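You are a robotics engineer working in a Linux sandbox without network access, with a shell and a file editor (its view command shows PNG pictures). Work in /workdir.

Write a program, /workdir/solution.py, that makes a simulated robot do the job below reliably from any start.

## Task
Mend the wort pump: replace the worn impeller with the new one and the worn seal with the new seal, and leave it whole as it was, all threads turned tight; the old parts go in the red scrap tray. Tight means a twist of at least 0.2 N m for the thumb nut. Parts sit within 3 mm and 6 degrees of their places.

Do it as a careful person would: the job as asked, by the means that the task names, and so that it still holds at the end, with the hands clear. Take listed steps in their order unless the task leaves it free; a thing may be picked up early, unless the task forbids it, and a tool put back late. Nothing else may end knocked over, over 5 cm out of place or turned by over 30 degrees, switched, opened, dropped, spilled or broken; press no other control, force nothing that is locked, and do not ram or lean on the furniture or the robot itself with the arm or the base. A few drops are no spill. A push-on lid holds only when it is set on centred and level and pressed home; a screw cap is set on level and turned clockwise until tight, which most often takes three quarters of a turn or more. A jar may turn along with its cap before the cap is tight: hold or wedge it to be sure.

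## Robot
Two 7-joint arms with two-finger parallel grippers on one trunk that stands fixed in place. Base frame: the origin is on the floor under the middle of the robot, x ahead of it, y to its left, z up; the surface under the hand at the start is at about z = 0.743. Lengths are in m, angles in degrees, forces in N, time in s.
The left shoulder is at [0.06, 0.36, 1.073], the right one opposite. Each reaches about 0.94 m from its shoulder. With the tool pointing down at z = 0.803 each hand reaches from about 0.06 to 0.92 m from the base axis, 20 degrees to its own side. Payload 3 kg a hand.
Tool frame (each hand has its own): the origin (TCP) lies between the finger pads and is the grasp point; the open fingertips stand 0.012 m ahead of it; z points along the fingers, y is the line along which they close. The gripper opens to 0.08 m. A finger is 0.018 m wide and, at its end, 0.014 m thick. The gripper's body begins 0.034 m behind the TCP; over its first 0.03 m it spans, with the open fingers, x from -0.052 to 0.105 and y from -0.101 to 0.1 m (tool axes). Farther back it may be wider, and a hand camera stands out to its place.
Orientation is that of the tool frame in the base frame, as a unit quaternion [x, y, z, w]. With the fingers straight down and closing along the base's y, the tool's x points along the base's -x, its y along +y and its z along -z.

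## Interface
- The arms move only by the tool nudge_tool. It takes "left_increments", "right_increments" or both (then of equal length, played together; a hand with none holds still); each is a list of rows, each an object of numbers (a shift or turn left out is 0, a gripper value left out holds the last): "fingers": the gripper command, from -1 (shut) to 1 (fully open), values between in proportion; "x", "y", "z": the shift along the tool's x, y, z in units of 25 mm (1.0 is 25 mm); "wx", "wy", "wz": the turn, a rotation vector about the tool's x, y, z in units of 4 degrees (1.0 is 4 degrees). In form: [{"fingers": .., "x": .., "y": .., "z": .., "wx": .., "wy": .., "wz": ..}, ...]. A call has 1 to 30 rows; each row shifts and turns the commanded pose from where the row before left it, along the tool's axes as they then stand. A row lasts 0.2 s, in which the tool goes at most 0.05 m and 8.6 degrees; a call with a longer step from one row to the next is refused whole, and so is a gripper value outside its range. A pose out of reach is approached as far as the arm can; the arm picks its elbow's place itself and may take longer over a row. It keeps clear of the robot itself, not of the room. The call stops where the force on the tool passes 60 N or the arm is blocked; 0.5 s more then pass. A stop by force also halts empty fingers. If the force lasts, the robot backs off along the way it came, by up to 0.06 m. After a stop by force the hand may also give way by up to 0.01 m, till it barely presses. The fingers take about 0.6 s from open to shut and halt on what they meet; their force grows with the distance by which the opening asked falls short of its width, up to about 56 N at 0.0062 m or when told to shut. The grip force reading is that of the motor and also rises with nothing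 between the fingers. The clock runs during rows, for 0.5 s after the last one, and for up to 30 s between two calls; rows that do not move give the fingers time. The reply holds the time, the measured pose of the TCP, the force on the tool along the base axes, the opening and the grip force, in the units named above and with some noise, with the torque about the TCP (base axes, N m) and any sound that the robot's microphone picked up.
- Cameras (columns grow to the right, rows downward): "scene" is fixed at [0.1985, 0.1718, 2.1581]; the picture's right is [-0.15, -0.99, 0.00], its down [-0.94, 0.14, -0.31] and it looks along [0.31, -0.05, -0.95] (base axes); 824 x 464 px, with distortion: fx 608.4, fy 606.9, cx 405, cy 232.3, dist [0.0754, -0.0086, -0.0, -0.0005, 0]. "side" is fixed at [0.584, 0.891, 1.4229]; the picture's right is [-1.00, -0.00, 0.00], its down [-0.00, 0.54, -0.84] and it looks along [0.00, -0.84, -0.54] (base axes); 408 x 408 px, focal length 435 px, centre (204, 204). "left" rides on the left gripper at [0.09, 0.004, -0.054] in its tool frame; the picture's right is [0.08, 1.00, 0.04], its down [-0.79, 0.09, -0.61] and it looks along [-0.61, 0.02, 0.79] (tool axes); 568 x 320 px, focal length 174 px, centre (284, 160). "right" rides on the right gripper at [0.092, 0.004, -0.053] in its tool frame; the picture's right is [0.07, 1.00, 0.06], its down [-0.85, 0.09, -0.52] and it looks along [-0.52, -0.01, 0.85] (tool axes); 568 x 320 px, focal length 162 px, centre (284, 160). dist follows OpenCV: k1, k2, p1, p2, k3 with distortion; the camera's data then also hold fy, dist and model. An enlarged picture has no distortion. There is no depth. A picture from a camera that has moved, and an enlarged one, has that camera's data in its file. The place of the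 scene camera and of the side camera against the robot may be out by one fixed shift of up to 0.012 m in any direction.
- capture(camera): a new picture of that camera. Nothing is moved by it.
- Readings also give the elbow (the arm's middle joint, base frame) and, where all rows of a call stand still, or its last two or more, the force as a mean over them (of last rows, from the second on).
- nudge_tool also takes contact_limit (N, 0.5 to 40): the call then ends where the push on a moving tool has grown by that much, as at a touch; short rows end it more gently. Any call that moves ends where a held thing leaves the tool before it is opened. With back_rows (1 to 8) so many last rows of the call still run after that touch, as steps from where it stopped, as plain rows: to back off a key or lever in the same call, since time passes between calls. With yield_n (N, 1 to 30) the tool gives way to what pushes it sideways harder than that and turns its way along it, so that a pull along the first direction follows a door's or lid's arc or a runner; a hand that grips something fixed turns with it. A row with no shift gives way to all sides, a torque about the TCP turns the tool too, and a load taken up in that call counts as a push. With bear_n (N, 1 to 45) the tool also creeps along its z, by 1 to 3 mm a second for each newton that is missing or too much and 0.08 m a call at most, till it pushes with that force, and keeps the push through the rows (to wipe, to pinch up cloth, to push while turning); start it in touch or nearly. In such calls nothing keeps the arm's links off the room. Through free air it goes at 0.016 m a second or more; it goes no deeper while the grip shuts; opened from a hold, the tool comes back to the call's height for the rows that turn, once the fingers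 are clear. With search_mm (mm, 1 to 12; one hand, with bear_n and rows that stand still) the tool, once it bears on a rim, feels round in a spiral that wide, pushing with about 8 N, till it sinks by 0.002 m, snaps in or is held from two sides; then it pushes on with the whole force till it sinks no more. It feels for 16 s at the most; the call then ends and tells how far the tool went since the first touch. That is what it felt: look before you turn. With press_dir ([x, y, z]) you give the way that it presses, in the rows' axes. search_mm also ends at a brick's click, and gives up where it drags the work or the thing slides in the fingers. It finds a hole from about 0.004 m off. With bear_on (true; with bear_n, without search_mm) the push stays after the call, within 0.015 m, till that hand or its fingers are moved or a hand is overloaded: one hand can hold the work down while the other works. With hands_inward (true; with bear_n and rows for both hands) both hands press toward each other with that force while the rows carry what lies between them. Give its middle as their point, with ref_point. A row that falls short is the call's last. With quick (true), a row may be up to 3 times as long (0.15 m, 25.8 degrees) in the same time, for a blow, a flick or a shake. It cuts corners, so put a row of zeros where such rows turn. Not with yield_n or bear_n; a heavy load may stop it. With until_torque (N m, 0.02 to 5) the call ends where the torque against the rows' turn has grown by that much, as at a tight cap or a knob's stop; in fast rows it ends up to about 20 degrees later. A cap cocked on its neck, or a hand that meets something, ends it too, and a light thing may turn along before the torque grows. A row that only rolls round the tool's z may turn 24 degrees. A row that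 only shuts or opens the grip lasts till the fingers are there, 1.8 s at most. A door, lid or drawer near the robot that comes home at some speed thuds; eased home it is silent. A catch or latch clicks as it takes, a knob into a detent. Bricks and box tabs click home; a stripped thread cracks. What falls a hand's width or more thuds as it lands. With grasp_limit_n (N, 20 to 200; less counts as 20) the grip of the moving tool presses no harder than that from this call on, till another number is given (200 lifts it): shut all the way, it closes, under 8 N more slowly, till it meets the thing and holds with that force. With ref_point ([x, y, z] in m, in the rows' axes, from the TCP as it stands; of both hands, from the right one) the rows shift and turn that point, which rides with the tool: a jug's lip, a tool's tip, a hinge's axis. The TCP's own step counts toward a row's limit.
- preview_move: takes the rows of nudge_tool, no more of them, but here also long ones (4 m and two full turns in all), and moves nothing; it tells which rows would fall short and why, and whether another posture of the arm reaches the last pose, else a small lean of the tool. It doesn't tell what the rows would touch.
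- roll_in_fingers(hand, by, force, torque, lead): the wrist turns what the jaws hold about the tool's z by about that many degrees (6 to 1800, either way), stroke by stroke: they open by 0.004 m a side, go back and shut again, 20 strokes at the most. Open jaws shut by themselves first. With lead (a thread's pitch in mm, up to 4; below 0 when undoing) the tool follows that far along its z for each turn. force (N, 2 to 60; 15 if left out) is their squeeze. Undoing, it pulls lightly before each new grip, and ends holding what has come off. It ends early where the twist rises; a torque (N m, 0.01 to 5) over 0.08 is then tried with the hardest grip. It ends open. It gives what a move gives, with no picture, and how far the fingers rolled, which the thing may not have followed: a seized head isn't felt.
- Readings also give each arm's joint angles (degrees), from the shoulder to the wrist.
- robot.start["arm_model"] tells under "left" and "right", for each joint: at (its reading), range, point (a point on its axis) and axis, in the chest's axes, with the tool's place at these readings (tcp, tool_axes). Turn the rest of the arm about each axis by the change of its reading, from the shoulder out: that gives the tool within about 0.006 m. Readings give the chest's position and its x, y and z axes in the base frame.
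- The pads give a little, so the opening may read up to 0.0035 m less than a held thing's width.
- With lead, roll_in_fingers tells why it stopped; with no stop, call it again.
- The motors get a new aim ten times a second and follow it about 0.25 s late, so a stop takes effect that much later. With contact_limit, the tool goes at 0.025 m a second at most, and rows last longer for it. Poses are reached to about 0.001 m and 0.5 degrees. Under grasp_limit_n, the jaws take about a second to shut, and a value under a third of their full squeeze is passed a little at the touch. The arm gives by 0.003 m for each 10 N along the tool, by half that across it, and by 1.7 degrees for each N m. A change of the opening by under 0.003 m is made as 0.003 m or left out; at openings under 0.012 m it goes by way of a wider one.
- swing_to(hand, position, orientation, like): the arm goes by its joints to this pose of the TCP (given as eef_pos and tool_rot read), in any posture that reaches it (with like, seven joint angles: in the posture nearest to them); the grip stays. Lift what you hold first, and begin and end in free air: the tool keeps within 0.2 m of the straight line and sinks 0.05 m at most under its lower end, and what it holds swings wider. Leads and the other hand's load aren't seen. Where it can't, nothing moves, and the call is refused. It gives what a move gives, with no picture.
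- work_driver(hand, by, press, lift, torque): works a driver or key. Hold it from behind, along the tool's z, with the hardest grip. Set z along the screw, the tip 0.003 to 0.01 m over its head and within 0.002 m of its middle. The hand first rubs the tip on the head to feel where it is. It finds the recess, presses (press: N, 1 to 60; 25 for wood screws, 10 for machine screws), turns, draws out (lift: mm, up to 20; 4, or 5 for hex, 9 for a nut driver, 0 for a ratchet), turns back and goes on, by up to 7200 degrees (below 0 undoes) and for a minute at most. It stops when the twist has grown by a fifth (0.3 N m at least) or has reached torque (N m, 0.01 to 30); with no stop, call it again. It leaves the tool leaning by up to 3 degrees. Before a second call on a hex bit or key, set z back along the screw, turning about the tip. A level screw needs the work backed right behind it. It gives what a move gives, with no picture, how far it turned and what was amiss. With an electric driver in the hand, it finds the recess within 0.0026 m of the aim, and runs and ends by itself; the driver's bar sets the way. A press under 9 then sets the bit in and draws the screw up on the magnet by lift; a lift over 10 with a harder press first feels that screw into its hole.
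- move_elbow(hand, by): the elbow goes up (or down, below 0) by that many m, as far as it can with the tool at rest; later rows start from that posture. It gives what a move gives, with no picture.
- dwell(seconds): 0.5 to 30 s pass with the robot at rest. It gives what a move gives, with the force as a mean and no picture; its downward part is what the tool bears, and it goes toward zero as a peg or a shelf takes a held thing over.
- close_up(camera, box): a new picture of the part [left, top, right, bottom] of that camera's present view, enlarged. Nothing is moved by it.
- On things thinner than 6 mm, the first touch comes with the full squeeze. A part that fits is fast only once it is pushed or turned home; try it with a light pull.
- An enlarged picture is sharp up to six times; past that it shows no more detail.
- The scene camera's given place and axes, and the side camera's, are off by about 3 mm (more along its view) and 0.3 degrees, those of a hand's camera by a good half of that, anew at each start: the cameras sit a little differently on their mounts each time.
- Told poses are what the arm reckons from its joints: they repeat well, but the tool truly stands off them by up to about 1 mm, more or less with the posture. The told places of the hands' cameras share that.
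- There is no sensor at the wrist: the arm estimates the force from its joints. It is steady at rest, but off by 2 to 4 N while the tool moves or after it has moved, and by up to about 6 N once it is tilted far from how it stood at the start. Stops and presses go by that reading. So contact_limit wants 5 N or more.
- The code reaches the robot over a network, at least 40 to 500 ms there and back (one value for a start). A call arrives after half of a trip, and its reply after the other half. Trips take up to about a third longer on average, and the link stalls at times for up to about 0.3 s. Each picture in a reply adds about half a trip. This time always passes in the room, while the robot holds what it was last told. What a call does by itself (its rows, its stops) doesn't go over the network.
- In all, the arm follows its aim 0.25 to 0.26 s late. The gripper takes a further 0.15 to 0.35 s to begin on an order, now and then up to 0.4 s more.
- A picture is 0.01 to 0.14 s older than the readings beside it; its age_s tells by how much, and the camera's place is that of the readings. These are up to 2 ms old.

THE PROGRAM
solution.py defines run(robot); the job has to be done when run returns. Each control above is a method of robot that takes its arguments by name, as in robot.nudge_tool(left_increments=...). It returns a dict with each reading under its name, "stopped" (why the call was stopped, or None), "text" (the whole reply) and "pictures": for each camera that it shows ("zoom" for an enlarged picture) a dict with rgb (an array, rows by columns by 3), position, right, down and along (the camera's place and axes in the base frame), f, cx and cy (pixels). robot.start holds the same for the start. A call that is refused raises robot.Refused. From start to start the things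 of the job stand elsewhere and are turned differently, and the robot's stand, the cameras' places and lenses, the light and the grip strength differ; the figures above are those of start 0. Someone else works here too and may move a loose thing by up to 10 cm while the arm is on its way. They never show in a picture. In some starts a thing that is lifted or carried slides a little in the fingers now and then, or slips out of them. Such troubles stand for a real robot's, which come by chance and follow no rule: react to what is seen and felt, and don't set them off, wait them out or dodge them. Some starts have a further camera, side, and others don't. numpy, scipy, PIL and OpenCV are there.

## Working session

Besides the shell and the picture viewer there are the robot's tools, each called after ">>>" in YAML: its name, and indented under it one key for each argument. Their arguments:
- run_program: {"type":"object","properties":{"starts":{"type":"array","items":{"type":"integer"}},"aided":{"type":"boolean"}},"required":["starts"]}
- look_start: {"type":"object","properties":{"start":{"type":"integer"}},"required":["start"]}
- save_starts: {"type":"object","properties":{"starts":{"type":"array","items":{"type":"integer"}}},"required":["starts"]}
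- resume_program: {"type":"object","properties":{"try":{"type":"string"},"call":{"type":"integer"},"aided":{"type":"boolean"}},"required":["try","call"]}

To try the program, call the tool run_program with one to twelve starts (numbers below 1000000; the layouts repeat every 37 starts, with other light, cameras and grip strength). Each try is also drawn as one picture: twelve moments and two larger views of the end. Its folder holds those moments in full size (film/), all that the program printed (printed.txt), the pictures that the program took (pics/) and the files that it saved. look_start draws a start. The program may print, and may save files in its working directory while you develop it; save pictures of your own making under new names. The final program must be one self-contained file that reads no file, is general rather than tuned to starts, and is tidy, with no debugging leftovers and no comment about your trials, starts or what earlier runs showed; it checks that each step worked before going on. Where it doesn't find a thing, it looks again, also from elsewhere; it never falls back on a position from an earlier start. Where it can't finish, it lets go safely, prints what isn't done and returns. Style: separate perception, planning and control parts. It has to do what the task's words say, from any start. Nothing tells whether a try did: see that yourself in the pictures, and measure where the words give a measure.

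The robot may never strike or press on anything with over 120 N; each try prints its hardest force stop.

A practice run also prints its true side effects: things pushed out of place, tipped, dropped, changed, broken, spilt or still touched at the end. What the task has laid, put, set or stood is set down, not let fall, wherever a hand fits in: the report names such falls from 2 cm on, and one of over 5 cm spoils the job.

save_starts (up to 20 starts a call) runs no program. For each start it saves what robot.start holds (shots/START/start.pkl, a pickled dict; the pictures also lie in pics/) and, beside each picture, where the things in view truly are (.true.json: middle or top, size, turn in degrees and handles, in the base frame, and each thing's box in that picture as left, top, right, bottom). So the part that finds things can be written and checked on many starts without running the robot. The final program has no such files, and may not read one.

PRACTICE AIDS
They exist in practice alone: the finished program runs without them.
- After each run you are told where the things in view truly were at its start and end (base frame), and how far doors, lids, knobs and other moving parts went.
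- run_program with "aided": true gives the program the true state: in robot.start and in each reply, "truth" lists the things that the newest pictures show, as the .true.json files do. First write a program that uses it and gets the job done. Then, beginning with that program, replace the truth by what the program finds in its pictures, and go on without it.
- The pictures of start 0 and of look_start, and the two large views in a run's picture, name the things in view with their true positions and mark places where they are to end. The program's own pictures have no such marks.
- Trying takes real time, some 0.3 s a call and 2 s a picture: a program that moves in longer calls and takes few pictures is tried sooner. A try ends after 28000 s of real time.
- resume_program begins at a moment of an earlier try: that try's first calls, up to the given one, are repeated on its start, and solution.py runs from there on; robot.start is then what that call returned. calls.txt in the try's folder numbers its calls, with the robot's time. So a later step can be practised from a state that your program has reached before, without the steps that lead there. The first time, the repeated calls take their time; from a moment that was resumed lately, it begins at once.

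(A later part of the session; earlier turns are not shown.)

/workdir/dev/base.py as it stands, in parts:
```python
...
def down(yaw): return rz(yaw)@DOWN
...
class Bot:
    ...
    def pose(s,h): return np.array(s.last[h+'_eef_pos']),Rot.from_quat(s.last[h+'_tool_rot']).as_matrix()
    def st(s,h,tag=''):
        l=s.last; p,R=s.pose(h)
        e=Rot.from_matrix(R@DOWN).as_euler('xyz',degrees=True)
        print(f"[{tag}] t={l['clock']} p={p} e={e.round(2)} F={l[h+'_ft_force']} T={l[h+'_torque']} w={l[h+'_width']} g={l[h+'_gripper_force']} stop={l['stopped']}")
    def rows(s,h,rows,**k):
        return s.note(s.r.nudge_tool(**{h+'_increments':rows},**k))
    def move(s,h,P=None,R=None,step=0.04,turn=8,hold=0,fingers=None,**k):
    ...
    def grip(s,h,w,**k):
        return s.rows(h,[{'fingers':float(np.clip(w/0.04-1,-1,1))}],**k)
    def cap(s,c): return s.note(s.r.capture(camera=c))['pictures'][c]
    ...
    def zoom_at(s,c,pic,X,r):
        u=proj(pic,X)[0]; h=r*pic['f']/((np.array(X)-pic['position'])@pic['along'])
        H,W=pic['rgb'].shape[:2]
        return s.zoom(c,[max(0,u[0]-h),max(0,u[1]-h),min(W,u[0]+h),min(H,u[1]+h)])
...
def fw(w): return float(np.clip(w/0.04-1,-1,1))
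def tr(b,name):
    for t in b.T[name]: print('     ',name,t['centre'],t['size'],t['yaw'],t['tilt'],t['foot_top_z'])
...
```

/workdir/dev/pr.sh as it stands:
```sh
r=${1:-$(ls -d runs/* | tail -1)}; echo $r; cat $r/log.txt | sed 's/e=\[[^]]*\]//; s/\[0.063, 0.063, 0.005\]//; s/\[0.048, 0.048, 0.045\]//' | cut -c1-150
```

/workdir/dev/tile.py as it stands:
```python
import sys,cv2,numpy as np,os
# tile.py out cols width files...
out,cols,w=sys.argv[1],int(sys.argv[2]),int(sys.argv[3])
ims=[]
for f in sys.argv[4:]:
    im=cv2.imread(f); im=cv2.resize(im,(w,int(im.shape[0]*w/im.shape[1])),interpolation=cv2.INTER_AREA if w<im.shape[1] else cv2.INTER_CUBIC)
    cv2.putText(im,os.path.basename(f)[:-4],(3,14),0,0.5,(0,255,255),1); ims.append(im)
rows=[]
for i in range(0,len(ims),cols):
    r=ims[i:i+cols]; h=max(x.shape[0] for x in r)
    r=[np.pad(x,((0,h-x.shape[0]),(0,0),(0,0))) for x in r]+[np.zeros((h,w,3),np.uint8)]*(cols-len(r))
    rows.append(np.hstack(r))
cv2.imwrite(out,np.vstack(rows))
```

View /workdir/view/a.png

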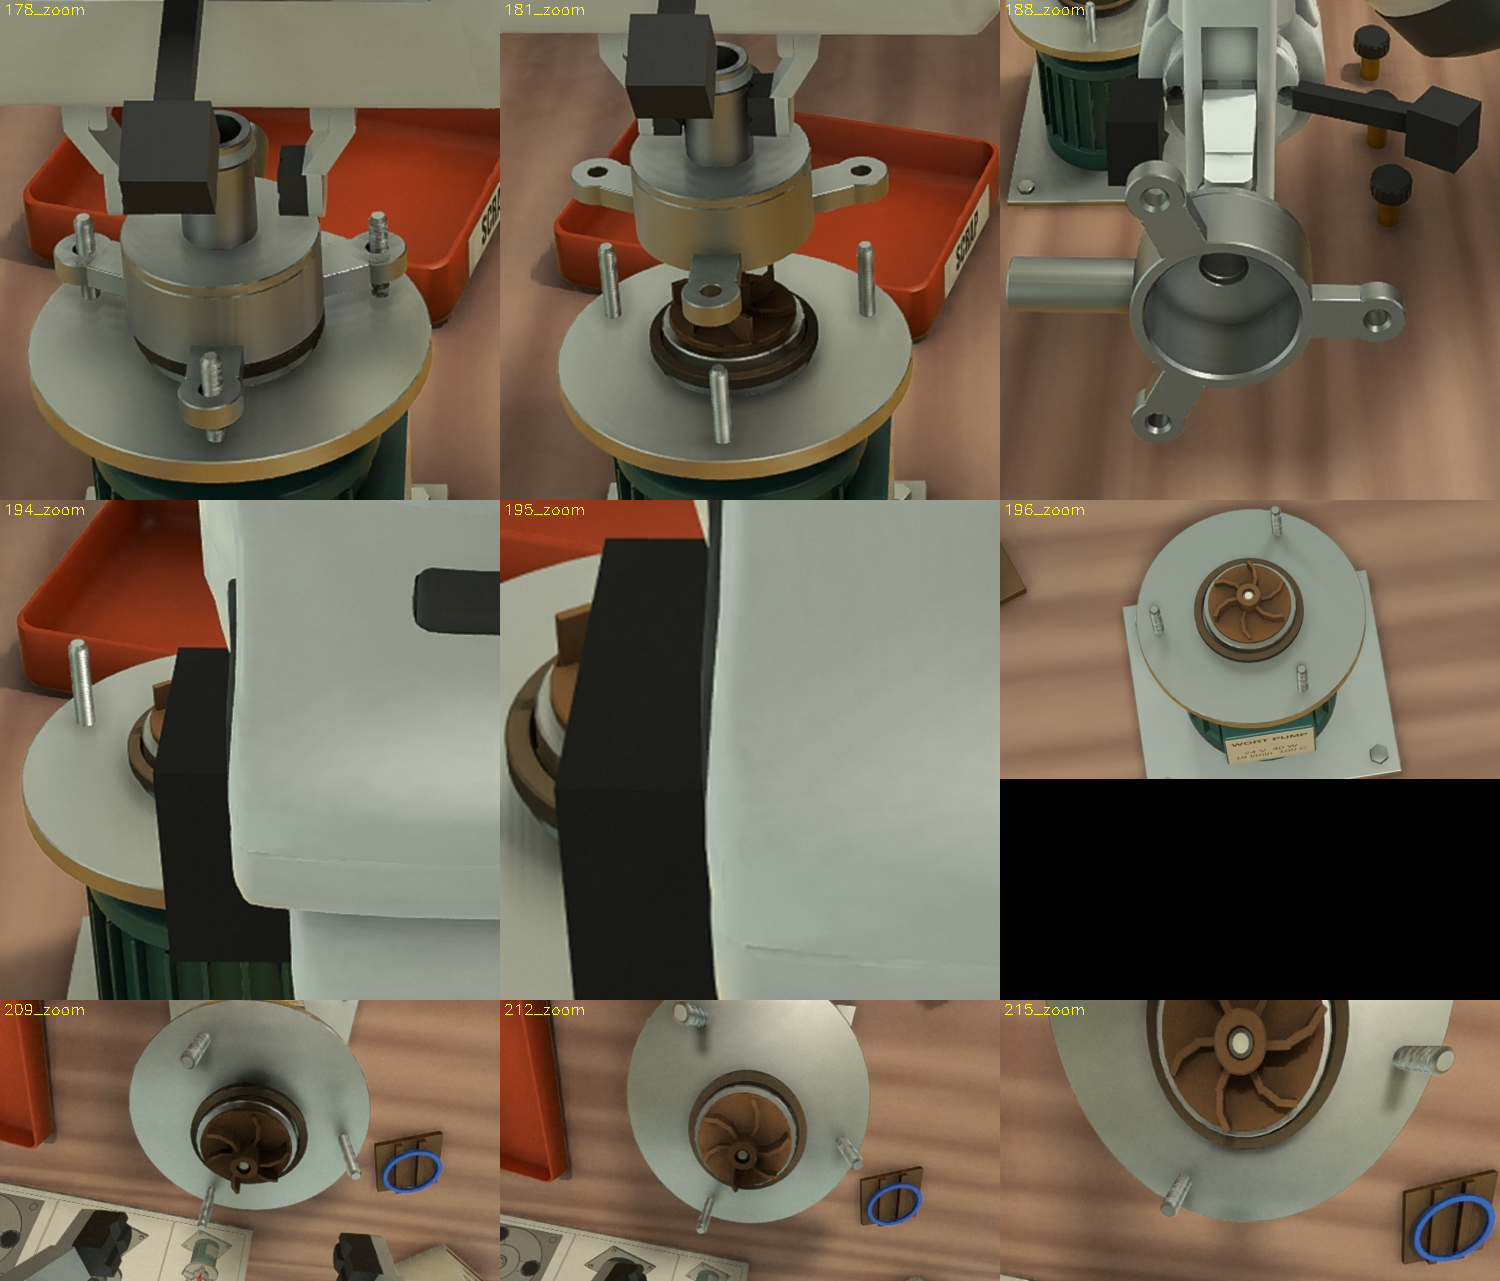

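```bash
cd /workdir && cat dev/e8.py; sed -n 170,186p runs/006_start0/calls.txt; cat runs/010_start0/printed.txt | cut -c1-170 | head -60
```

```text
def run(robot):
    b=Bot(robot); t0=time.time()
    H='left'
    side=b.cap('side'); scene=b.cap('scene')
    b.move('right',[0.4,-0.45,1.15],None)
    c=np.array([0.680,0.1692,0.0])
    def hz(r=0.05,dz=0.01):
        p=b.cap(H); b.zoom_at(H,p,b.pose(H)[0]-[0,0,dz],r)
    R=down(-90)
    b.move(H,c+[0,0,0.95],R,fingers=fw(0.06))
    b.move(H,c+[0,0,0.9065],R,step=0.003,contact_limit=8); b.st(H,'at imp')
    b.rows(H,[{'fingers':-1}],grasp_limit_n=30); b.st(H,'grip'); hz()
    for i in range(4):
        b.rows(H,[{'z':-0.04}]*3+[{'x':0}]*2); b.st(H,'pull'); tr(b,'worn impeller')
    b.move(H,c+[0,0,0.97],R,step=0.004); b.st(H,'up'); hz(); tr(b,'worn impeller')
    b.move(H,[0.73,-0.09,0.97],down(-106)); b.move(H,[0.73,-0.1,0.82],down(-106))
    b.move(H,[0.73,-0.1,0.77],down(-106),step=0.002,contact_limit=8); b.st(H)
    b.grip(H,0.06); b.move(H,[0.73,-0.1,0.96],down(-106))
    b.move(H,c+[0,0,0.95],R,fingers=fw(0.074))
    b.move(H,c+[0,0,0.8915],R,step=0.002,contact_limit=8); b.st(H,'at seal')
    b.rows(H,[{'fingers':-1}],grasp_limit_n=40); b.st(H,'grip')
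    for i in range(12):
        b.rows(H,[{'z':-0.08}]*2+[{'x':0}]*2); b.st(H,'pull'); tr(b,'worn seal')
        if b.last['stopped']: break
    hz(); b.zoom_at('side',side,c+[0,0,0.91],0.06)
170 341.8 s capture
171 343.6 s nudge_tool
172 346.6 s nudge_tool
173 346.7 s capture
174 346.8 s close_up
175 347.9 s nudge_tool
176 347.9 s capture
177 348.2 s close_up
178 349.2 s nudge_tool
179 349.4 s capture
180 349.5 s close_up
[at imp] t=358.7 p=[0.6799 0.1687 0.9072] e=[ -0.    -0.32 -89.51] F=[-0.2, 1.5, 1.3] T=[-0.17, 0.09, 0.04] w=0.06 g=0.0 stop=None
[grip] t=360.5 p=[0.6799 0.1686 0.9072] e=[ -0.    -0.32 -89.51] F=[0.1, 1.6, 1.5] T=[-0.19, 0.19, 0.03] w=0.0471 g=27.5 stop=None
[pull] t=362.3 p=[0.6799 0.1686 0.9073] e=[ -0.    -0.32 -89.51] F=[0.5, 1.3, -7.0] T=[-0.16, 0.06, 0.06] w=0.0471 g=27.8 stop=None
      worn impeller [0.68, 0.169, 0.885] [0.048, 0.048, 0.045] -89.0 0 [0.863, 0.908]
[pull] t=363.9 p=[0.6799 0.1686 0.9073] e=[ -0.    -0.32 -89.51] F=[0.1, 1.0, -16.3] T=[-0.2, 0.01, 0.05] w=0.0471 g=27.9 stop=None
      worn impeller [0.68, 0.169, 0.885] [0.048, 0.048, 0.045] -89.0 0 [0.863, 0.908]
[pull] t=365.5 p=[0.6799 0.1686 0.9073] e=[ -0.    -0.32 -89.51] F=[-0.2, 0.7, -25.5] T=[-0.21, 0.01, 0.04] w=0.0471 g=27.9 stop=None
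      worn impeller [0.68, 0.169, 0.886] [0.048, 0.048, 0.045] -89.0 0 [0.863, 0.908]
[pull] t=367.1 p=[0.6799 0.1686 0.9073] e=[ -0.    -0.32 -89.51] F=[0.2, -0.4, -32.3] T=[-0.25, 0.02, 0.04] w=0.0471 g=27.7 stop=None
      worn impeller [0.68, 0.169, 0.886] [0.048, 0.048, 0.045] -89.0 0 [0.863, 0.908]
[up] t=370.9 p=[0.6804 0.1685 0.9817] e=[ -0.32   0.   -90.  ] F=[-1.5, -0.2, -0.5] T=[0.13, -0.27, 0.14] w=0.0471 g=28.0 stop=None
      worn impeller [0.68, 0.169, 0.96] [0.048, 0.048, 0.045] -90.0 0 [0.937, 0.983]
[] t=380.7 p=[ 0.7253 -0.0955  0.8085] e=[   0.39    0.14 -105.85] F=[-0.2, 1.2, 0.1] T=[0.02, -0.08, 0.24] w=0.0471 g=28.0 stop=None
[at seal] t=392.1 p=[0.6796 0.1693 0.891 ] e=[  0.08   0.41 -90.16] F=[-1.1, 0.8, 1.3] T=[0.1, -0.06, 0.12] w=0.0741 g=0.1 stop=None
[grip] t=393.5 p=[0.6795 0.1691 0.8911] e=[  0.08   0.41 -90.16] F=[-1.3, 0.0, 0.9] T=[0.15, -0.19, 0.13] w=0.0619 g=37.4 stop=None
[pull] t=394.9 p=[0.6793 0.1693 0.8947] e=[  0.08   0.41 -90.16] F=[-0.7, -0.3, -0.6] T=[0.14, -0.05, -0.01] w=0.0619 g=37.4 stop=None
      worn seal [0.68, 0.17, 0.89] [0.063, 0.063, 0.005] -89.0 0 [0.888, 0.893]
[pull] t=396.3 p=[0.6794 0.1692 0.8989] e=[  0.16   0.32 -90.16] F=[-0.9, 0.0, -1.5] T=[0.24, -0.1, 0.06] w=0.0619 g=37.3 stop=None
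      worn seal [0.68, 0.17, 0.894] [0.063, 0.063, 0.005] -89.0 0 [0.892, 0.897]
[pull] t=397.7 p=[0.6791 0.169  0.903 ] e=[  0.08   0.41 -90.16] F=[-0.2, 2.2, -0.8] T=[-0.13, 0.01, -0.04] w=0.0619 g=37.4 stop=None
      worn seal [0.68, 0.17, 0.899] [0.063, 0.063, 0.005] -89.0 0 [0.896, 0.901]
[pull] t=399.1 p=[0.6791 0.1691 0.9071] e=[  0.16   0.32 -90.16] F=[-0.3, 1.0, -0.4] T=[0.01, 0.16, -0.06] w=0.0619 g=37.4 stop=None
      worn seal [0.68, 0.17, 0.903] [0.063, 0.063, 0.005] -89.0 0 [0.9, 0.905]
[pull] t=400.4 p=[0.6792 0.1693 0.9108] e=[  0.16   0.32 -90.16] F=[-1.3, 1.2, -0.6] T=[-0.05, 0.04, 0.01] w=0.0619 g=37.5 stop=None
      worn seal [0.679, 0.17, 0.906] [0.063, 0.063, 0.005] -89.0 0 [0.904, 0.909]
[pull] t=402.3 p=[0.6791 0.1693 0.9146] e=[  0.08   0.41 -90.16] F=[-0.3, 0.9, -0.3] T=[-0.12, 0.04, 0.09] w=0.0608 g=35.5 stop=None
      worn seal [0.679, 0.17, 0.907] [0.063, 0.063, 0.005] -89.0 1 [0.904, 0.91]
[pull] t=404.4 p=[0.6791 0.1696 0.9193] e=[  0.08   0.41 -90.16] F=[1.0, 1.7, -0.5] T=[-0.15, 0.05, -0.05] w=0.0616 g=34.9 stop=None
      worn seal [0.679, 0.17, 0.908] [0.063, 0.063, 0.005] -89.0 1 [0.905, 0.911]
[pull] t=405.5 p=[0.679  0.1697 0.9233] e=[  0.08   0.41 -90.16] F=[-0.5, 1.0, -0.1] T=[-0.11, -0.01, 0.06] w=0.0494 g=0.0 stop=stopped in row 4 (left hand): the held thi
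      worn seal [0.674, 0.168, 0.893] [0.063, 0.063, 0.005] -83.0 17 [0.88, 0.906]
```

```bash
cd /workdir && cat > dev/e10.py <<'EOF'
def run(robot):
    b=Bot(robot); t0=time.time()
    H='left'
    side=b.cap('side')
    c=np.array([0.680,0.1692,0.0])
    def hz(r=0.05,dz=0.01):
        p=b.cap(H); b.zoom_at(H,p,b.pose(H)[0]-[0,0,dz],r)
    R=down(-90)
    b.st(H,'at seal')
    b.rows(H,[{'fingers':-1}],grasp_limit_n=200); b.st(H,'grip')
    b.rows(H,[{'z':-0.16}]*2); b.st(H,'pull'); tr(b,'worn seal')
    b.rows(H,[{'z':-0.6}]*3); b.st(H,'pull'); tr(b,'worn seal')
    for i in range(3):
        b.rows(H,[{'x':0}]*2); b.st(H,'wait'); tr(b,'worn seal')
    hz(); b.zoom_at('side',side,c+[0,0,0.93],0.07)
EOF
cat dev/base.py dev/e10.py > solution.py
```

```text
(no output)
```

>>> resume_program:
  try: "010_start0"
  call: 203
  aided: true

```text
start 0: the program ran to its end; ended at 399 s after 10 calls; force stops 0; side effects: none; picture: runs/015_start0/film.png
truly, at the start (base frame, m): new impeller middle [0.571, 0.304, 0.766], turned 157.0 degrees; new seal middle [0.792, 0.355, 0.761], turned -165.0 degrees; pump cover middle [0.68, 0.163, 0.924], turned -89.0 degrees; thumb nut middle [0.729, 0.147, 0.92], turned 138.0 degrees; thumb nut middle [0.679, 0.223, 0.92], turned -109.0 degrees; thumb nut middle [0.632, 0.145, 0.92], turned 109.0 degrees; worn seal middle [0.68, 0.169, 0.887], turned -89.0 degrees; scrap tray top [0.69, -0.105, 0.748], turned -106.0 degrees
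truly, at the end (base frame, m): new impeller middle [0.571, 0.304, 0.766], turned 157.0 degrees; new seal middle [0.792, 0.355, 0.761], turned -165.0 degrees; pump cover middle [0.588, 0.56, 0.778], turned 1.0 degrees; thumb nut middle [0.469, 0.1, 0.765], turned 46.0 degrees; thumb nut middle [0.47, 0.18, 0.765], turned 164.0 degrees; thumb nut middle [0.47, 0.26, 0.765], turned -73.0 degrees; worn impeller middle [0.726, -0.096, 0.77], turned -105.0 degrees; worn seal middle [0.68, 0.169, 0.896], turned -89.0 degrees; scrap tray top [0.69, -0.105, 0.748], turned -106.0 degrees; seal rest middle [0.791, 0.354, 0.751], turned -69.0 degrees; red scrap tray middle [0.69, -0.105, 0.76], turned -106.0 degrees; leaflet middle [1.006, -0.051, 0.882], turned -99.0 degrees
```

```bash
cd /workdir && sh dev/pr.sh
```

```text
runs/015_start0
[at seal] t=392.1 p=[0.6795 0.1693 0.8911]  F=[-1.1, 0.8, 1.3] T=[0.1, -0.06, 0.12] w=0.0741 g=0.0 stop=None
[grip] t=393.9 p=[0.6794 0.1691 0.8911]  F=[-1.0, 0.9, 1.5] T=[0.08, -0.07, 0.14] w=0.0619 g=56.4 stop=None
[pull] t=394.9 p=[0.6791 0.169  0.8988]  F=[-0.1, 1.2, -0.3] T=[0.08, 0.07, 0.09] w=0.0619 g=55.9 stop=None
      worn seal [0.68, 0.169, 0.894]  -89.0 0 [0.892, 0.897]
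[pull] t=396.1 p=[0.6792 0.1695 0.9399]  F=[-0.6, 0.4, 0.0] T=[-0.04, -0.03, 0.19] w=0.0239 g=0.0 stop=stopped in row 3 (left hand): the held thing le
      worn seal [0.68, 0.169, 0.896]  -89.0 0 [0.893, 0.899]
[wait] t=397.0 p=[0.679  0.1696 0.94  ]  F=[-0.7, 0.4, 0.3] T=[-0.03, -0.03, 0.19] w=0.0 g=42.4 stop=None
      worn seal [0.68, 0.169, 0.896]  -89.0 0 [0.893, 0.899]
[wait] t=398.0 p=[0.679  0.1696 0.94  ]  F=[-0.7, 0.3, 0.3] T=[-0.03, -0.03, 0.2] w=0.0 g=43.0 stop=None
      worn seal [0.68, 0.169, 0.896]  -89.0 0 [0.893, 0.899]
[wait] t=399.0 p=[0.679  0.1696 0.94  ]  F=[-0.7, 0.4, 0.2] T=[-0.04, -0.04, 0.19] w=0.0 g=42.7 stop=None
      worn seal [0.68, 0.169, 0.896]  -89.0 0 [0.893, 0.899]
```

```bash
cd /workdir && cat > dev/e11.py <<'EOF'
def run(robot):
    b=Bot(robot); t0=time.time()
    H='left'
    side=b.cap('side')
    c=np.array([0.680,0.1692,0.0])
    def hz(r=0.05,dz=0.01):
        p=b.cap(H); b.zoom_at(H,p,b.pose(H)[0]-[0,0,dz],r)
    R=down(-90)
    b.move(H,c+[0,0,0.95],R,fingers=fw(0.074))
    b.move(H,c+[0,0,0.893],R,step=0.004,contact_limit=8); b.st(H,'at seal')
    b.rows(H,[{'fingers':-1}],grasp_limit_n=200); b.st(H,'grip')
    b.rows(H,[{'z':-0.2}]*4); b.st(H,'pull'); tr(b,'worn seal')
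    for i in range(8):
        b.rows(H,[{'z':-0.02}]*2); b.st(H,'pull'); tr(b,'worn seal')
        if b.last['left_width']<0.055: break
    hz()
    for i in range(3):
        b.rows(H,[{'x':0}]*2); b.st(H,'wait'); tr(b,'worn seal')
    b.grip(H,0.052); b.st(H,'ease'); tr(b,'worn seal'); hz()
    z=b.pose(H)[0][2]
    b.rows(H,[{'z':-(0.921-z)/0.025/2}]*2); b.st(H,'up'); tr(b,'worn seal')
    b.grip(H,0); b.st(H,'shut'); tr(b,'worn seal'); hz()
    b.rows(H,[{'z':-0.6}]*3); b.st(H,'pull'); tr(b,'worn seal')
    for i in range(3):
        b.rows(H,[{'x':0}]*2); b.st(H,'wait'); tr(b,'worn seal')
    hz(); b.zoom_at('side',side,c+[0,0,0.93],0.07)
EOF
cat dev/base.py dev/e11.py > solution.py
```

```text
(no output)
```

>>> resume_program:
  try: "006_start0"
  call: 180
  aided: true

```text
start 0: the program ran to its end; ended at 376 s after 28 calls; force stops 1, the hardest at 88 N; side effects: none; picture: runs/016_start0/film.png
truly, at the start (base frame, m): new impeller middle [0.571, 0.304, 0.766], turned 157.0 degrees; new seal middle [0.792, 0.355, 0.761], turned -165.0 degrees; pump cover middle [0.68, 0.163, 0.924], turned -89.0 degrees; thumb nut middle [0.729, 0.147, 0.92], turned 138.0 degrees; thumb nut middle [0.679, 0.223, 0.92], turned -109.0 degrees; thumb nut middle [0.632, 0.145, 0.92], turned 109.0 degrees; worn seal middle [0.68, 0.169, 0.887], turned -89.0 degrees; scrap tray top [0.69, -0.105, 0.748], turned -106.0 degrees
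truly, at the end (base frame, m): new impeller middle [0.571, 0.304, 0.766], turned 157.0 degrees; new seal middle [0.792, 0.355, 0.761], turned -165.0 degrees; pump cover middle [0.588, 0.56, 0.778], turned 1.0 degrees; thumb nut middle [0.469, 0.1, 0.765], turned 46.0 degrees; thumb nut middle [0.47, 0.18, 0.765], turned 164.0 degrees; thumb nut middle [0.47, 0.26, 0.765], turned -73.0 degrees; worn impeller middle [0.68, 0.169, 0.885], turned -89.0 degrees; worn seal middle [0.682, 0.166, 0.9], turned -101.0 degrees; scrap tray top [0.69, -0.105, 0.748], turned -106.0 degrees; seal rest middle [0.791, 0.354, 0.751], turned -69.0 degrees; red scrap tray middle [0.69, -0.105, 0.76], turned -106.0 degrees; leaflet middle [1.006, -0.051, 0.882], turned -99.0 degrees
```

```bash
cd /workdir && sh dev/pr.sh; python dev/tile.py view/a.png 3 500 $(ls -d runs/* | tail -1)/pics/*zoom.png
```

```text
runs/016_start0
[at seal] t=356.2 p=[0.6807 0.1695 0.8933]  F=[-0.4, 0.1, 1.0] T=[-0.06, -0.14, 0.2] w=0.0741 g=0.0 stop=None
[grip] t=358.1 p=[0.6806 0.1695 0.8934]  F=[-0.2, 0.4, 0.8] T=[-0.14, -0.05, 0.25] w=0.0619 g=56.0 stop=None
[pull] t=359.5 p=[0.6804 0.1695 0.9131]  F=[-1.2, 2.3, -1.1] T=[-0.14, -0.04, 0.13] w=0.0619 g=55.5 stop=None
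      worn seal [0.681, 0.169, 0.906]  -90.0 0 [0.903, 0.909]
[pull] t=360.5 p=[0.6806 0.1698 0.9139]  F=[-0.4, 1.9, -1.1] T=[-0.1, 0.12, 0.09] w=0.0619 g=56.1 stop=None
      worn seal [0.681, 0.169, 0.907]  -90.0 0 [0.904, 0.91]
[pull] t=361.5 p=[0.6806 0.1697 0.9149]  F=[-0.1, 1.8, 0.2] T=[-0.03, 0.13, 0.11] w=0.0619 g=56.3 stop=None
      worn seal [0.681, 0.169, 0.908]  -90.0 0 [0.905, 0.911]
[pull] t=362.5 p=[0.6806 0.1695 0.9158]  F=[-0.8, 1.5, 0.1] T=[-0.03, 0.05, 0.13] w=0.0619 g=56.2 stop=None
      worn seal [0.681, 0.169, 0.909]  -90.0 0 [0.906, 0.912]
[pull] t=364.2 p=[0.6822 0.1687 0.9203]  F=[-2.7, 1.6, 4.7] T=[-0.18, -0.17, 0.09] w=0.0281 g=21.5 stop=stopped in row 2 (left hand): the force on the
      worn seal [0.682, 0.166, 0.911]  -96.0 1 [0.908, 0.914]
[wait] t=365.4 p=[0.6821 0.1685 0.9203]  F=[-1.9, 3.3, 5.1] T=[-0.22, -0.01, 0.13] w=0.0277 g=56.0 stop=None
      worn seal [0.682, 0.166, 0.911]  -96.0 1 [0.908, 0.914]
[wait] t=366.4 p=[0.6821 0.1685 0.9203]  F=[-1.5, 3.2, 5.0] T=[-0.22, 0.01, 0.14] w=0.0277 g=56.0 stop=None
      worn seal [0.682, 0.166, 0.911]  -96.0 1 [0.908, 0.914]
[wait] t=367.4 p=[0.6821 0.1685 0.9203]  F=[-1.5, 3.2, 5.0] T=[-0.22, 0.01, 0.13] w=0.0277 g=56.3 stop=None
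      worn seal [0.682, 0.166, 0.911]  -96.0 1 [0.908, 0.914]
[ease] t=369.2 p=[0.682  0.1683 0.9202]  F=[-0.6, 0.8, -0.2] T=[-0.18, -0.01, 0.21] w=0.0517 g=0.7 stop=None
      worn seal [0.682, 0.166, 0.91]  -97.0 3 [0.905, 0.914]
[up] t=370.5 p=[0.682  0.1684 0.9198]  F=[-1.2, 0.9, 1.2] T=[-0.09, 0.06, 0.28] w=0.0597 g=45.7 stop=None
      worn seal [0.682, 0.166, 0.909]  -98.0 4 [0.904, 0.914]
[shut] t=371.3 p=[0.682  0.1683 0.9198]  F=[-1.4, 0.9, 0.6] T=[-0.11, 0.07, 0.29] w=0.0612 g=52.3 stop=None
      worn seal [0.682, 0.166, 0.909]  -98.0 4 [0.904, 0.914]
[pull] t=372.3 p=[0.6816 0.1684 0.9494]  F=[-0.6, 0.9, 0.8] T=[0.02, 0.01, 0.0] w=0.0498 g=0.1 stop=stopped in row 3 (left hand): the held thing left 
      worn seal [0.683, 0.165, 0.902]  -104.0 28 [0.879, 0.924]
[wait] t=373.3 p=[0.6816 0.1683 0.9492]  F=[-0.3, 0.7, 0.3] T=[-0.02, 0.05, 0.1] w=0.0 g=38.4 stop=None
      worn seal [0.682, 0.166, 0.9]  -102.0 26 [0.878, 0.922]
[wait] t=374.3 p=[0.6816 0.1683 0.9492]  F=[-0.3, 0.7, 0.3] T=[-0.02, 0.05, 0.1] w=0.0 g=38.1 stop=None
      worn seal [0.682, 0.167, 0.9]  -100.0 26 [0.878, 0.922]
[wait] t=375.3 p=[0.6816 0.1683 0.9492]  F=[-0.3, 0.7, 0.3] T=[-0.02, 0.05, 0.1] w=0.0 g=38.1 stop=None
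      worn seal [0.682, 0.166, 0.9]  -101.0 26 [0.878, 0.922]
```

View /workdir/view/a.png

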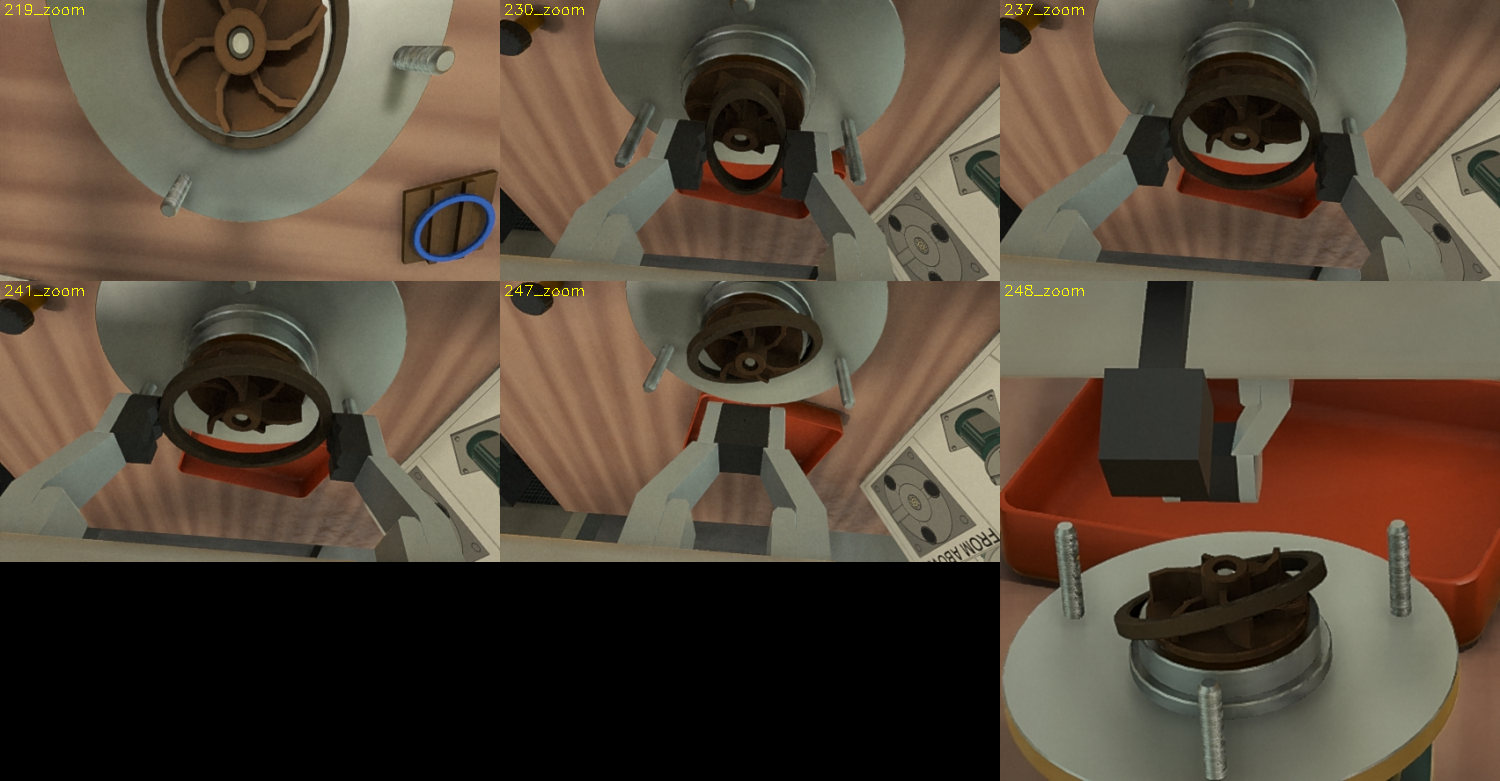

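```bash
cd /workdir && sh dev/pr.sh runs/014_start0 | sed 's/T=\[[^]]*\]//' | head -70
```

```text
runs/014_start0
[grip 0.003 0.06 0] t=8.2 p=[0.7913 0.3551 0.7644]  F=[1.1, 1.4, 0.8]  w=0.06 g=1.0 stop=None
[   wait] t=9.2 p=[0.7913 0.3551 0.7644]  F=[1.1, 1.2, 0.7]  w=0.06 g=1.2 stop=None
[   wait] t=10.0 p=[0.7913 0.3551 0.7644]  F=[1.0, 1.3, 0.8]  w=0.06 g=1.3 stop=None
[   wait] t=10.8 p=[0.7913 0.3551 0.7644]  F=[1.0, 1.4, 0.9]  w=0.06 g=1.0 stop=None
[up] t=11.8 p=[0.7926 0.3551 0.7785]  F=[-0.4, 0.8, 0.7]  w=0.06 g=0.8 stop=None
      new seal [0.793, 0.355, 0.773]  -165.0 0 [0.77, 0.775]
[   wait] t=12.6 p=[0.7927 0.3551 0.7786]  F=[-0.5, 0.7, 0.8]  w=0.06 g=0.4 stop=None
      new seal [0.793, 0.355, 0.765]  -165.0 0 [0.762, 0.768]
[   wait] t=13.3 p=[0.7926 0.3551 0.7786]  F=[-0.4, 0.7, 0.8]  w=0.06 g=0.0 stop=None
      new seal [0.792, 0.355, 0.761]  -166.0 0 [0.759, 0.764]
[   wait] t=14.2 p=[0.7927 0.3551 0.7786]  F=[-0.5, 0.6, 0.9]  w=0.06 g=0.1 stop=None
      new seal [0.792, 0.355, 0.761]  -166.0 0 [0.759, 0.764]
      new seal [0.792, 0.355, 0.761]  -166.0 0 [0.759, 0.764]
[grip 0.003 0.057 0] t=20.6 p=[0.7916 0.3547 0.7639]  F=[0.5, 0.8, 1.5]  w=0.057 g=0.0 stop=None
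[   wait] t=21.6 p=[0.7916 0.3547 0.7639]  F=[0.6, 0.8, 1.7]  w=0.0574 g=1.8 stop=None
[   wait] t=22.4 p=[0.7916 0.3547 0.7638]  F=[0.5, 0.7, 1.6]  w=0.0574 g=2.0 stop=None
[   wait] t=23.2 p=[0.7916 0.3547 0.7639]  F=[0.6, 0.8, 1.5]  w=0.0574 g=0.9 stop=None
[up] t=24.2 p=[0.7921 0.3547 0.7792]  F=[0.9, 0.8, 0.8]  w=0.0574 g=1.0 stop=None
      new seal [0.793, 0.355, 0.774]  -167.0 0 [0.772, 0.777]
[   wait] t=25.0 p=[0.7921 0.3548 0.7791]  F=[0.5, 0.5, 0.9]  w=0.0574 g=1.4 stop=None
      new seal [0.793, 0.355, 0.772]  -167.0 0 [0.77, 0.775]
[   wait] t=25.8 p=[0.7921 0.3548 0.7791]  F=[0.5, 0.5, 1.0]  w=0.0574 g=1.6 stop=None
      new seal [0.793, 0.355, 0.771]  -167.0 0 [0.768, 0.774]
[   wait] t=26.6 p=[0.7921 0.3548 0.7791]  F=[0.5, 0.5, 1.1]  w=0.057 g=0.1 stop=None
      new seal [0.793, 0.355, 0.761]  -168.0 0 [0.759, 0.764]
      new seal [0.793, 0.355, 0.761]  -168.0 0 [0.759, 0.764]
[grip 0.003 0.048 0] t=32.9 p=[0.793  0.355  0.7636]  F=[0.0, -0.4, 2.3]  w=0.0483 g=0.7 stop=None
[   wait] t=33.9 p=[0.7931 0.355  0.7636]  F=[0.0, -0.4, 2.3]  w=0.0483 g=0.0 stop=None
[   wait] t=34.7 p=[0.793  0.355  0.7636]  F=[0.0, -0.4, 2.3]  w=0.0483 g=0.1 stop=None
[   wait] t=35.5 p=[0.793  0.355  0.7636]  F=[-0.1, -0.4, 2.3]  w=0.0479 g=0.1 stop=None
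[up] t=36.5 p=[0.7929 0.355  0.7786]  F=[0.5, 1.0, -0.2]  w=0.0483 g=0.5 stop=None
      new seal [0.793, 0.355, 0.77]  -168.0 0 [0.767, 0.773]
[   wait] t=37.2 p=[0.7931 0.355  0.7788]  F=[0.5, 1.1, 0.4]  w=0.0479 g=0.1 stop=None
      new seal [0.793, 0.355, 0.761]  -168.0 0 [0.759, 0.764]
[   wait] t=38.0 p=[0.7931 0.355  0.7788]  F=[0.6, 1.2, 0.5]  w=0.0479 g=0.0 stop=None
      new seal [0.793, 0.355, 0.761]  -168.0 0 [0.759, 0.764]
[   wait] t=38.8 p=[0.7931 0.355  0.7788]  F=[0.6, 1.1, 0.5]  w=0.0479 g=0.1 stop=None
      new seal [0.793, 0.355, 0.761]  -168.0 0 [0.759, 0.764]
      new seal [0.793, 0.355, 0.761]  -168.0 0 [0.759, 0.764]
[grip 0.0105 0 0] t=46.0 p=[0.7931 0.3542 0.7714]  F=[-0.4, 2.1, 2.9]  w=0.0274 g=56.0 stop=None
[up] t=47.4 p=[0.7933 0.3553 0.786 ]  F=[-0.3, 1.5, -0.1]  w=0.0274 g=56.4 stop=None
      new seal [0.794, 0.356, 0.776]  -170.0 0 [0.773, 0.779]
[   wait] t=48.2 p=[0.7932 0.3554 0.7859]  F=[-0.4, 1.5, -0.3]  w=0.0274 g=56.3 stop=None
      new seal [0.794, 0.356, 0.776]  -170.0 0 [0.773, 0.779]
[   wait] t=49.0 p=[0.7932 0.3554 0.7859]  F=[-0.4, 1.5, -0.3]  w=0.0274 g=56.2 stop=None
      new seal [0.794, 0.356, 0.776]  -170.0 0 [0.773, 0.779]
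[   wait] t=49.8 p=[0.7932 0.3554 0.7859]  F=[-0.4, 1.5, -0.3]  w=0.0274 g=56.1 stop=None
      new seal [0.794, 0.356, 0.776]  -170.0 0 [0.773, 0.779]
[moved] t=53.3 p=[0.7933 0.3558 0.8318]  F=[0.2, 2.1, 0.2]  w=0.0274 g=56.1 stop=None
      new seal [0.794, 0.356, 0.822]  -169.0 0 [0.819, 0.825]
      new seal [0.794, 0.356, 0.761]  -170.0 0 [0.759, 0.764]
[grip 0.0105 0 0.029] t=63.0 p=[0.7837 0.3832 0.7714]  F=[0.7, 0.6, 2.5]  w=0.0042 g=56.1 stop=None
[up] t=64.2 p=[0.7837 0.3826 0.787 ]  F=[-0.6, -0.6, -1.2]  w=0.0042 g=56.0 stop=None
      new seal [0.794, 0.356, 0.776]  -169.0 1 [0.773, 0.78]
[   wait] t=65.0 p=[0.7838 0.3822 0.7875]  F=[-1.4, 0.0, -0.3]  w=0.0042 g=55.8 stop=None
      new seal [0.794, 0.356, 0.777]  -169.0 1 [0.774, 0.78]
[   wait] t=65.8 p=[0.7838 0.3822 0.7875]  F=[-1.3, -0.1, -0.3]  w=0.0042 g=56.0 stop=None
      new seal [0.794, 0.356, 0.777]  -169.0 1 [0.774, 0.78]
[   wait] t=66.6 p=[0.7838 0.3822 0.7875]  F=[-1.4, 0.0, -0.3]  w=0.0042 g=55.9 stop=None
      new seal [0.794, 0.356, 0.777]  -169.0 1 [0.774, 0.78]
[moved] t=70.6 p=[0.7833 0.3831 0.8313]  F=[-1.7, 1.2, 0.9]  w=0.0042 g=55.4 stop=None
      new seal [0.793, 0.357, 0.821]  -169.0 0 [0.818, 0.824]
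      new seal [0.794, 0.356, 0.761]  -168.0 0 [0.759, 0.764]
real 54.817819595336914
```

```bash
cd /workdir && cat > dev/e12.py <<'EOF'
def run(robot):
    b=Bot(robot); t0=time.time()
    H='left'
    side=b.cap('side')
    c=np.array([0.680,0.1692,0.0])
    def hz(r=0.05,dz=0.01):
        p=b.cap(H); b.zoom_at(H,p,b.pose(H)[0]-[0,0,dz],r)
    R=down(-90)
    for sq,v in ((0.003,0.010),(0.005,0.010),(0.002,0.006),(0.004,0.015),(0.003,0.015),(0.004,0.006)):
        b.st(H,f'at seal {sq} {v}')
        b.grip(H,0.0619-sq,grasp_limit_n=200); b.st(H,'grip'); tr(b,'worn seal')
        b.rows(H,[{'z':-0.24}]*2); b.st(H,'pull'); tr(b,'worn seal')
        n=int(np.ceil(0.017/v))
        b.rows(H,[{'z':-v/0.025}]*n+[{'fingers':-1}]); b.st(H,'pull'); tr(b,'worn seal')
        b.rows(H,[{'x':0}]*5); b.st(H,'wait'); tr(b,'worn seal')
        hz()
        # put back
        if b.last['left_width']>0.01:
            s=np.array(b.T['worn seal'][0]['centre']); p=b.pose(H)[0]
            b.move(H,[c[0]+p[0]-s[0],c[1]+p[1]-s[1],0.9065],R,step=0.005)
        b.grip(H,0.074); tr(b,'worn seal')
        b.move(H,c+[0,0,0.8915],R,step=0.003,contact_limit=8); b.st(H,'down'); tr(b,'worn seal')
        b.grip(H,0.063); tr(b,'worn seal'); b.grip(H,0.074); tr(b,'worn seal')
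        b.move(H,c+[0,0,0.92],R); b.grip(H,0.056)
        b.move(H,c+[0,0,0.895],R,step=0.002,contact_limit=15); b.st(H,'press'); tr(b,'worn seal')
        b.move(H,c+[0,0,0.91],R);b.grip(H,0.074)
        b.move(H,c+[0,0,0.8915],R,step=0.003,contact_limit=8)
EOF
cat dev/base.py dev/e12.py > solution.py
```

```text
(no output)
```

>>> resume_program:
  try: "010_start0"
  call: 203
  aided: true

```text
start 0: the program ran to its end; ended at 528 s after 101 calls; force stops 0; side effects: pump seal old is still touched; picture: runs/017_start0/film.png
truly, at the start (base frame, m): new impeller middle [0.571, 0.304, 0.766], turned 157.0 degrees; new seal middle [0.792, 0.355, 0.761], turned -165.0 degrees; pump cover middle [0.68, 0.163, 0.924], turned -89.0 degrees; thumb nut middle [0.729, 0.147, 0.92], turned 138.0 degrees; thumb nut middle [0.679, 0.223, 0.92], turned -109.0 degrees; thumb nut middle [0.632, 0.145, 0.92], turned 109.0 degrees; worn seal middle [0.68, 0.169, 0.887], turned -89.0 degrees; scrap tray top [0.69, -0.105, 0.748], turned -106.0 degrees
truly, at the end (base frame, m): new impeller middle [0.571, 0.304, 0.766], turned 157.0 degrees; new seal middle [0.792, 0.355, 0.761], turned -165.0 degrees; pump cover middle [0.588, 0.56, 0.778], turned 1.0 degrees; thumb nut middle [0.469, 0.1, 0.765], turned 46.0 degrees; thumb nut middle [0.47, 0.18, 0.765], turned 164.0 degrees; thumb nut middle [0.47, 0.26, 0.765], turned -73.0 degrees; worn impeller middle [0.726, -0.096, 0.77], turned -105.0 degrees; worn seal middle [0.672, 0.169, 0.893], turned -87.0 degrees; scrap tray top [0.69, -0.105, 0.748], turned -106.0 degrees; seal rest middle [0.791, 0.354, 0.751], turned -69.0 degrees; red scrap tray middle [0.69, -0.105, 0.76],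 turned -106.0 degrees; leaflet middle [1.006, -0.051, 0.882], turned -99.0 degrees
```

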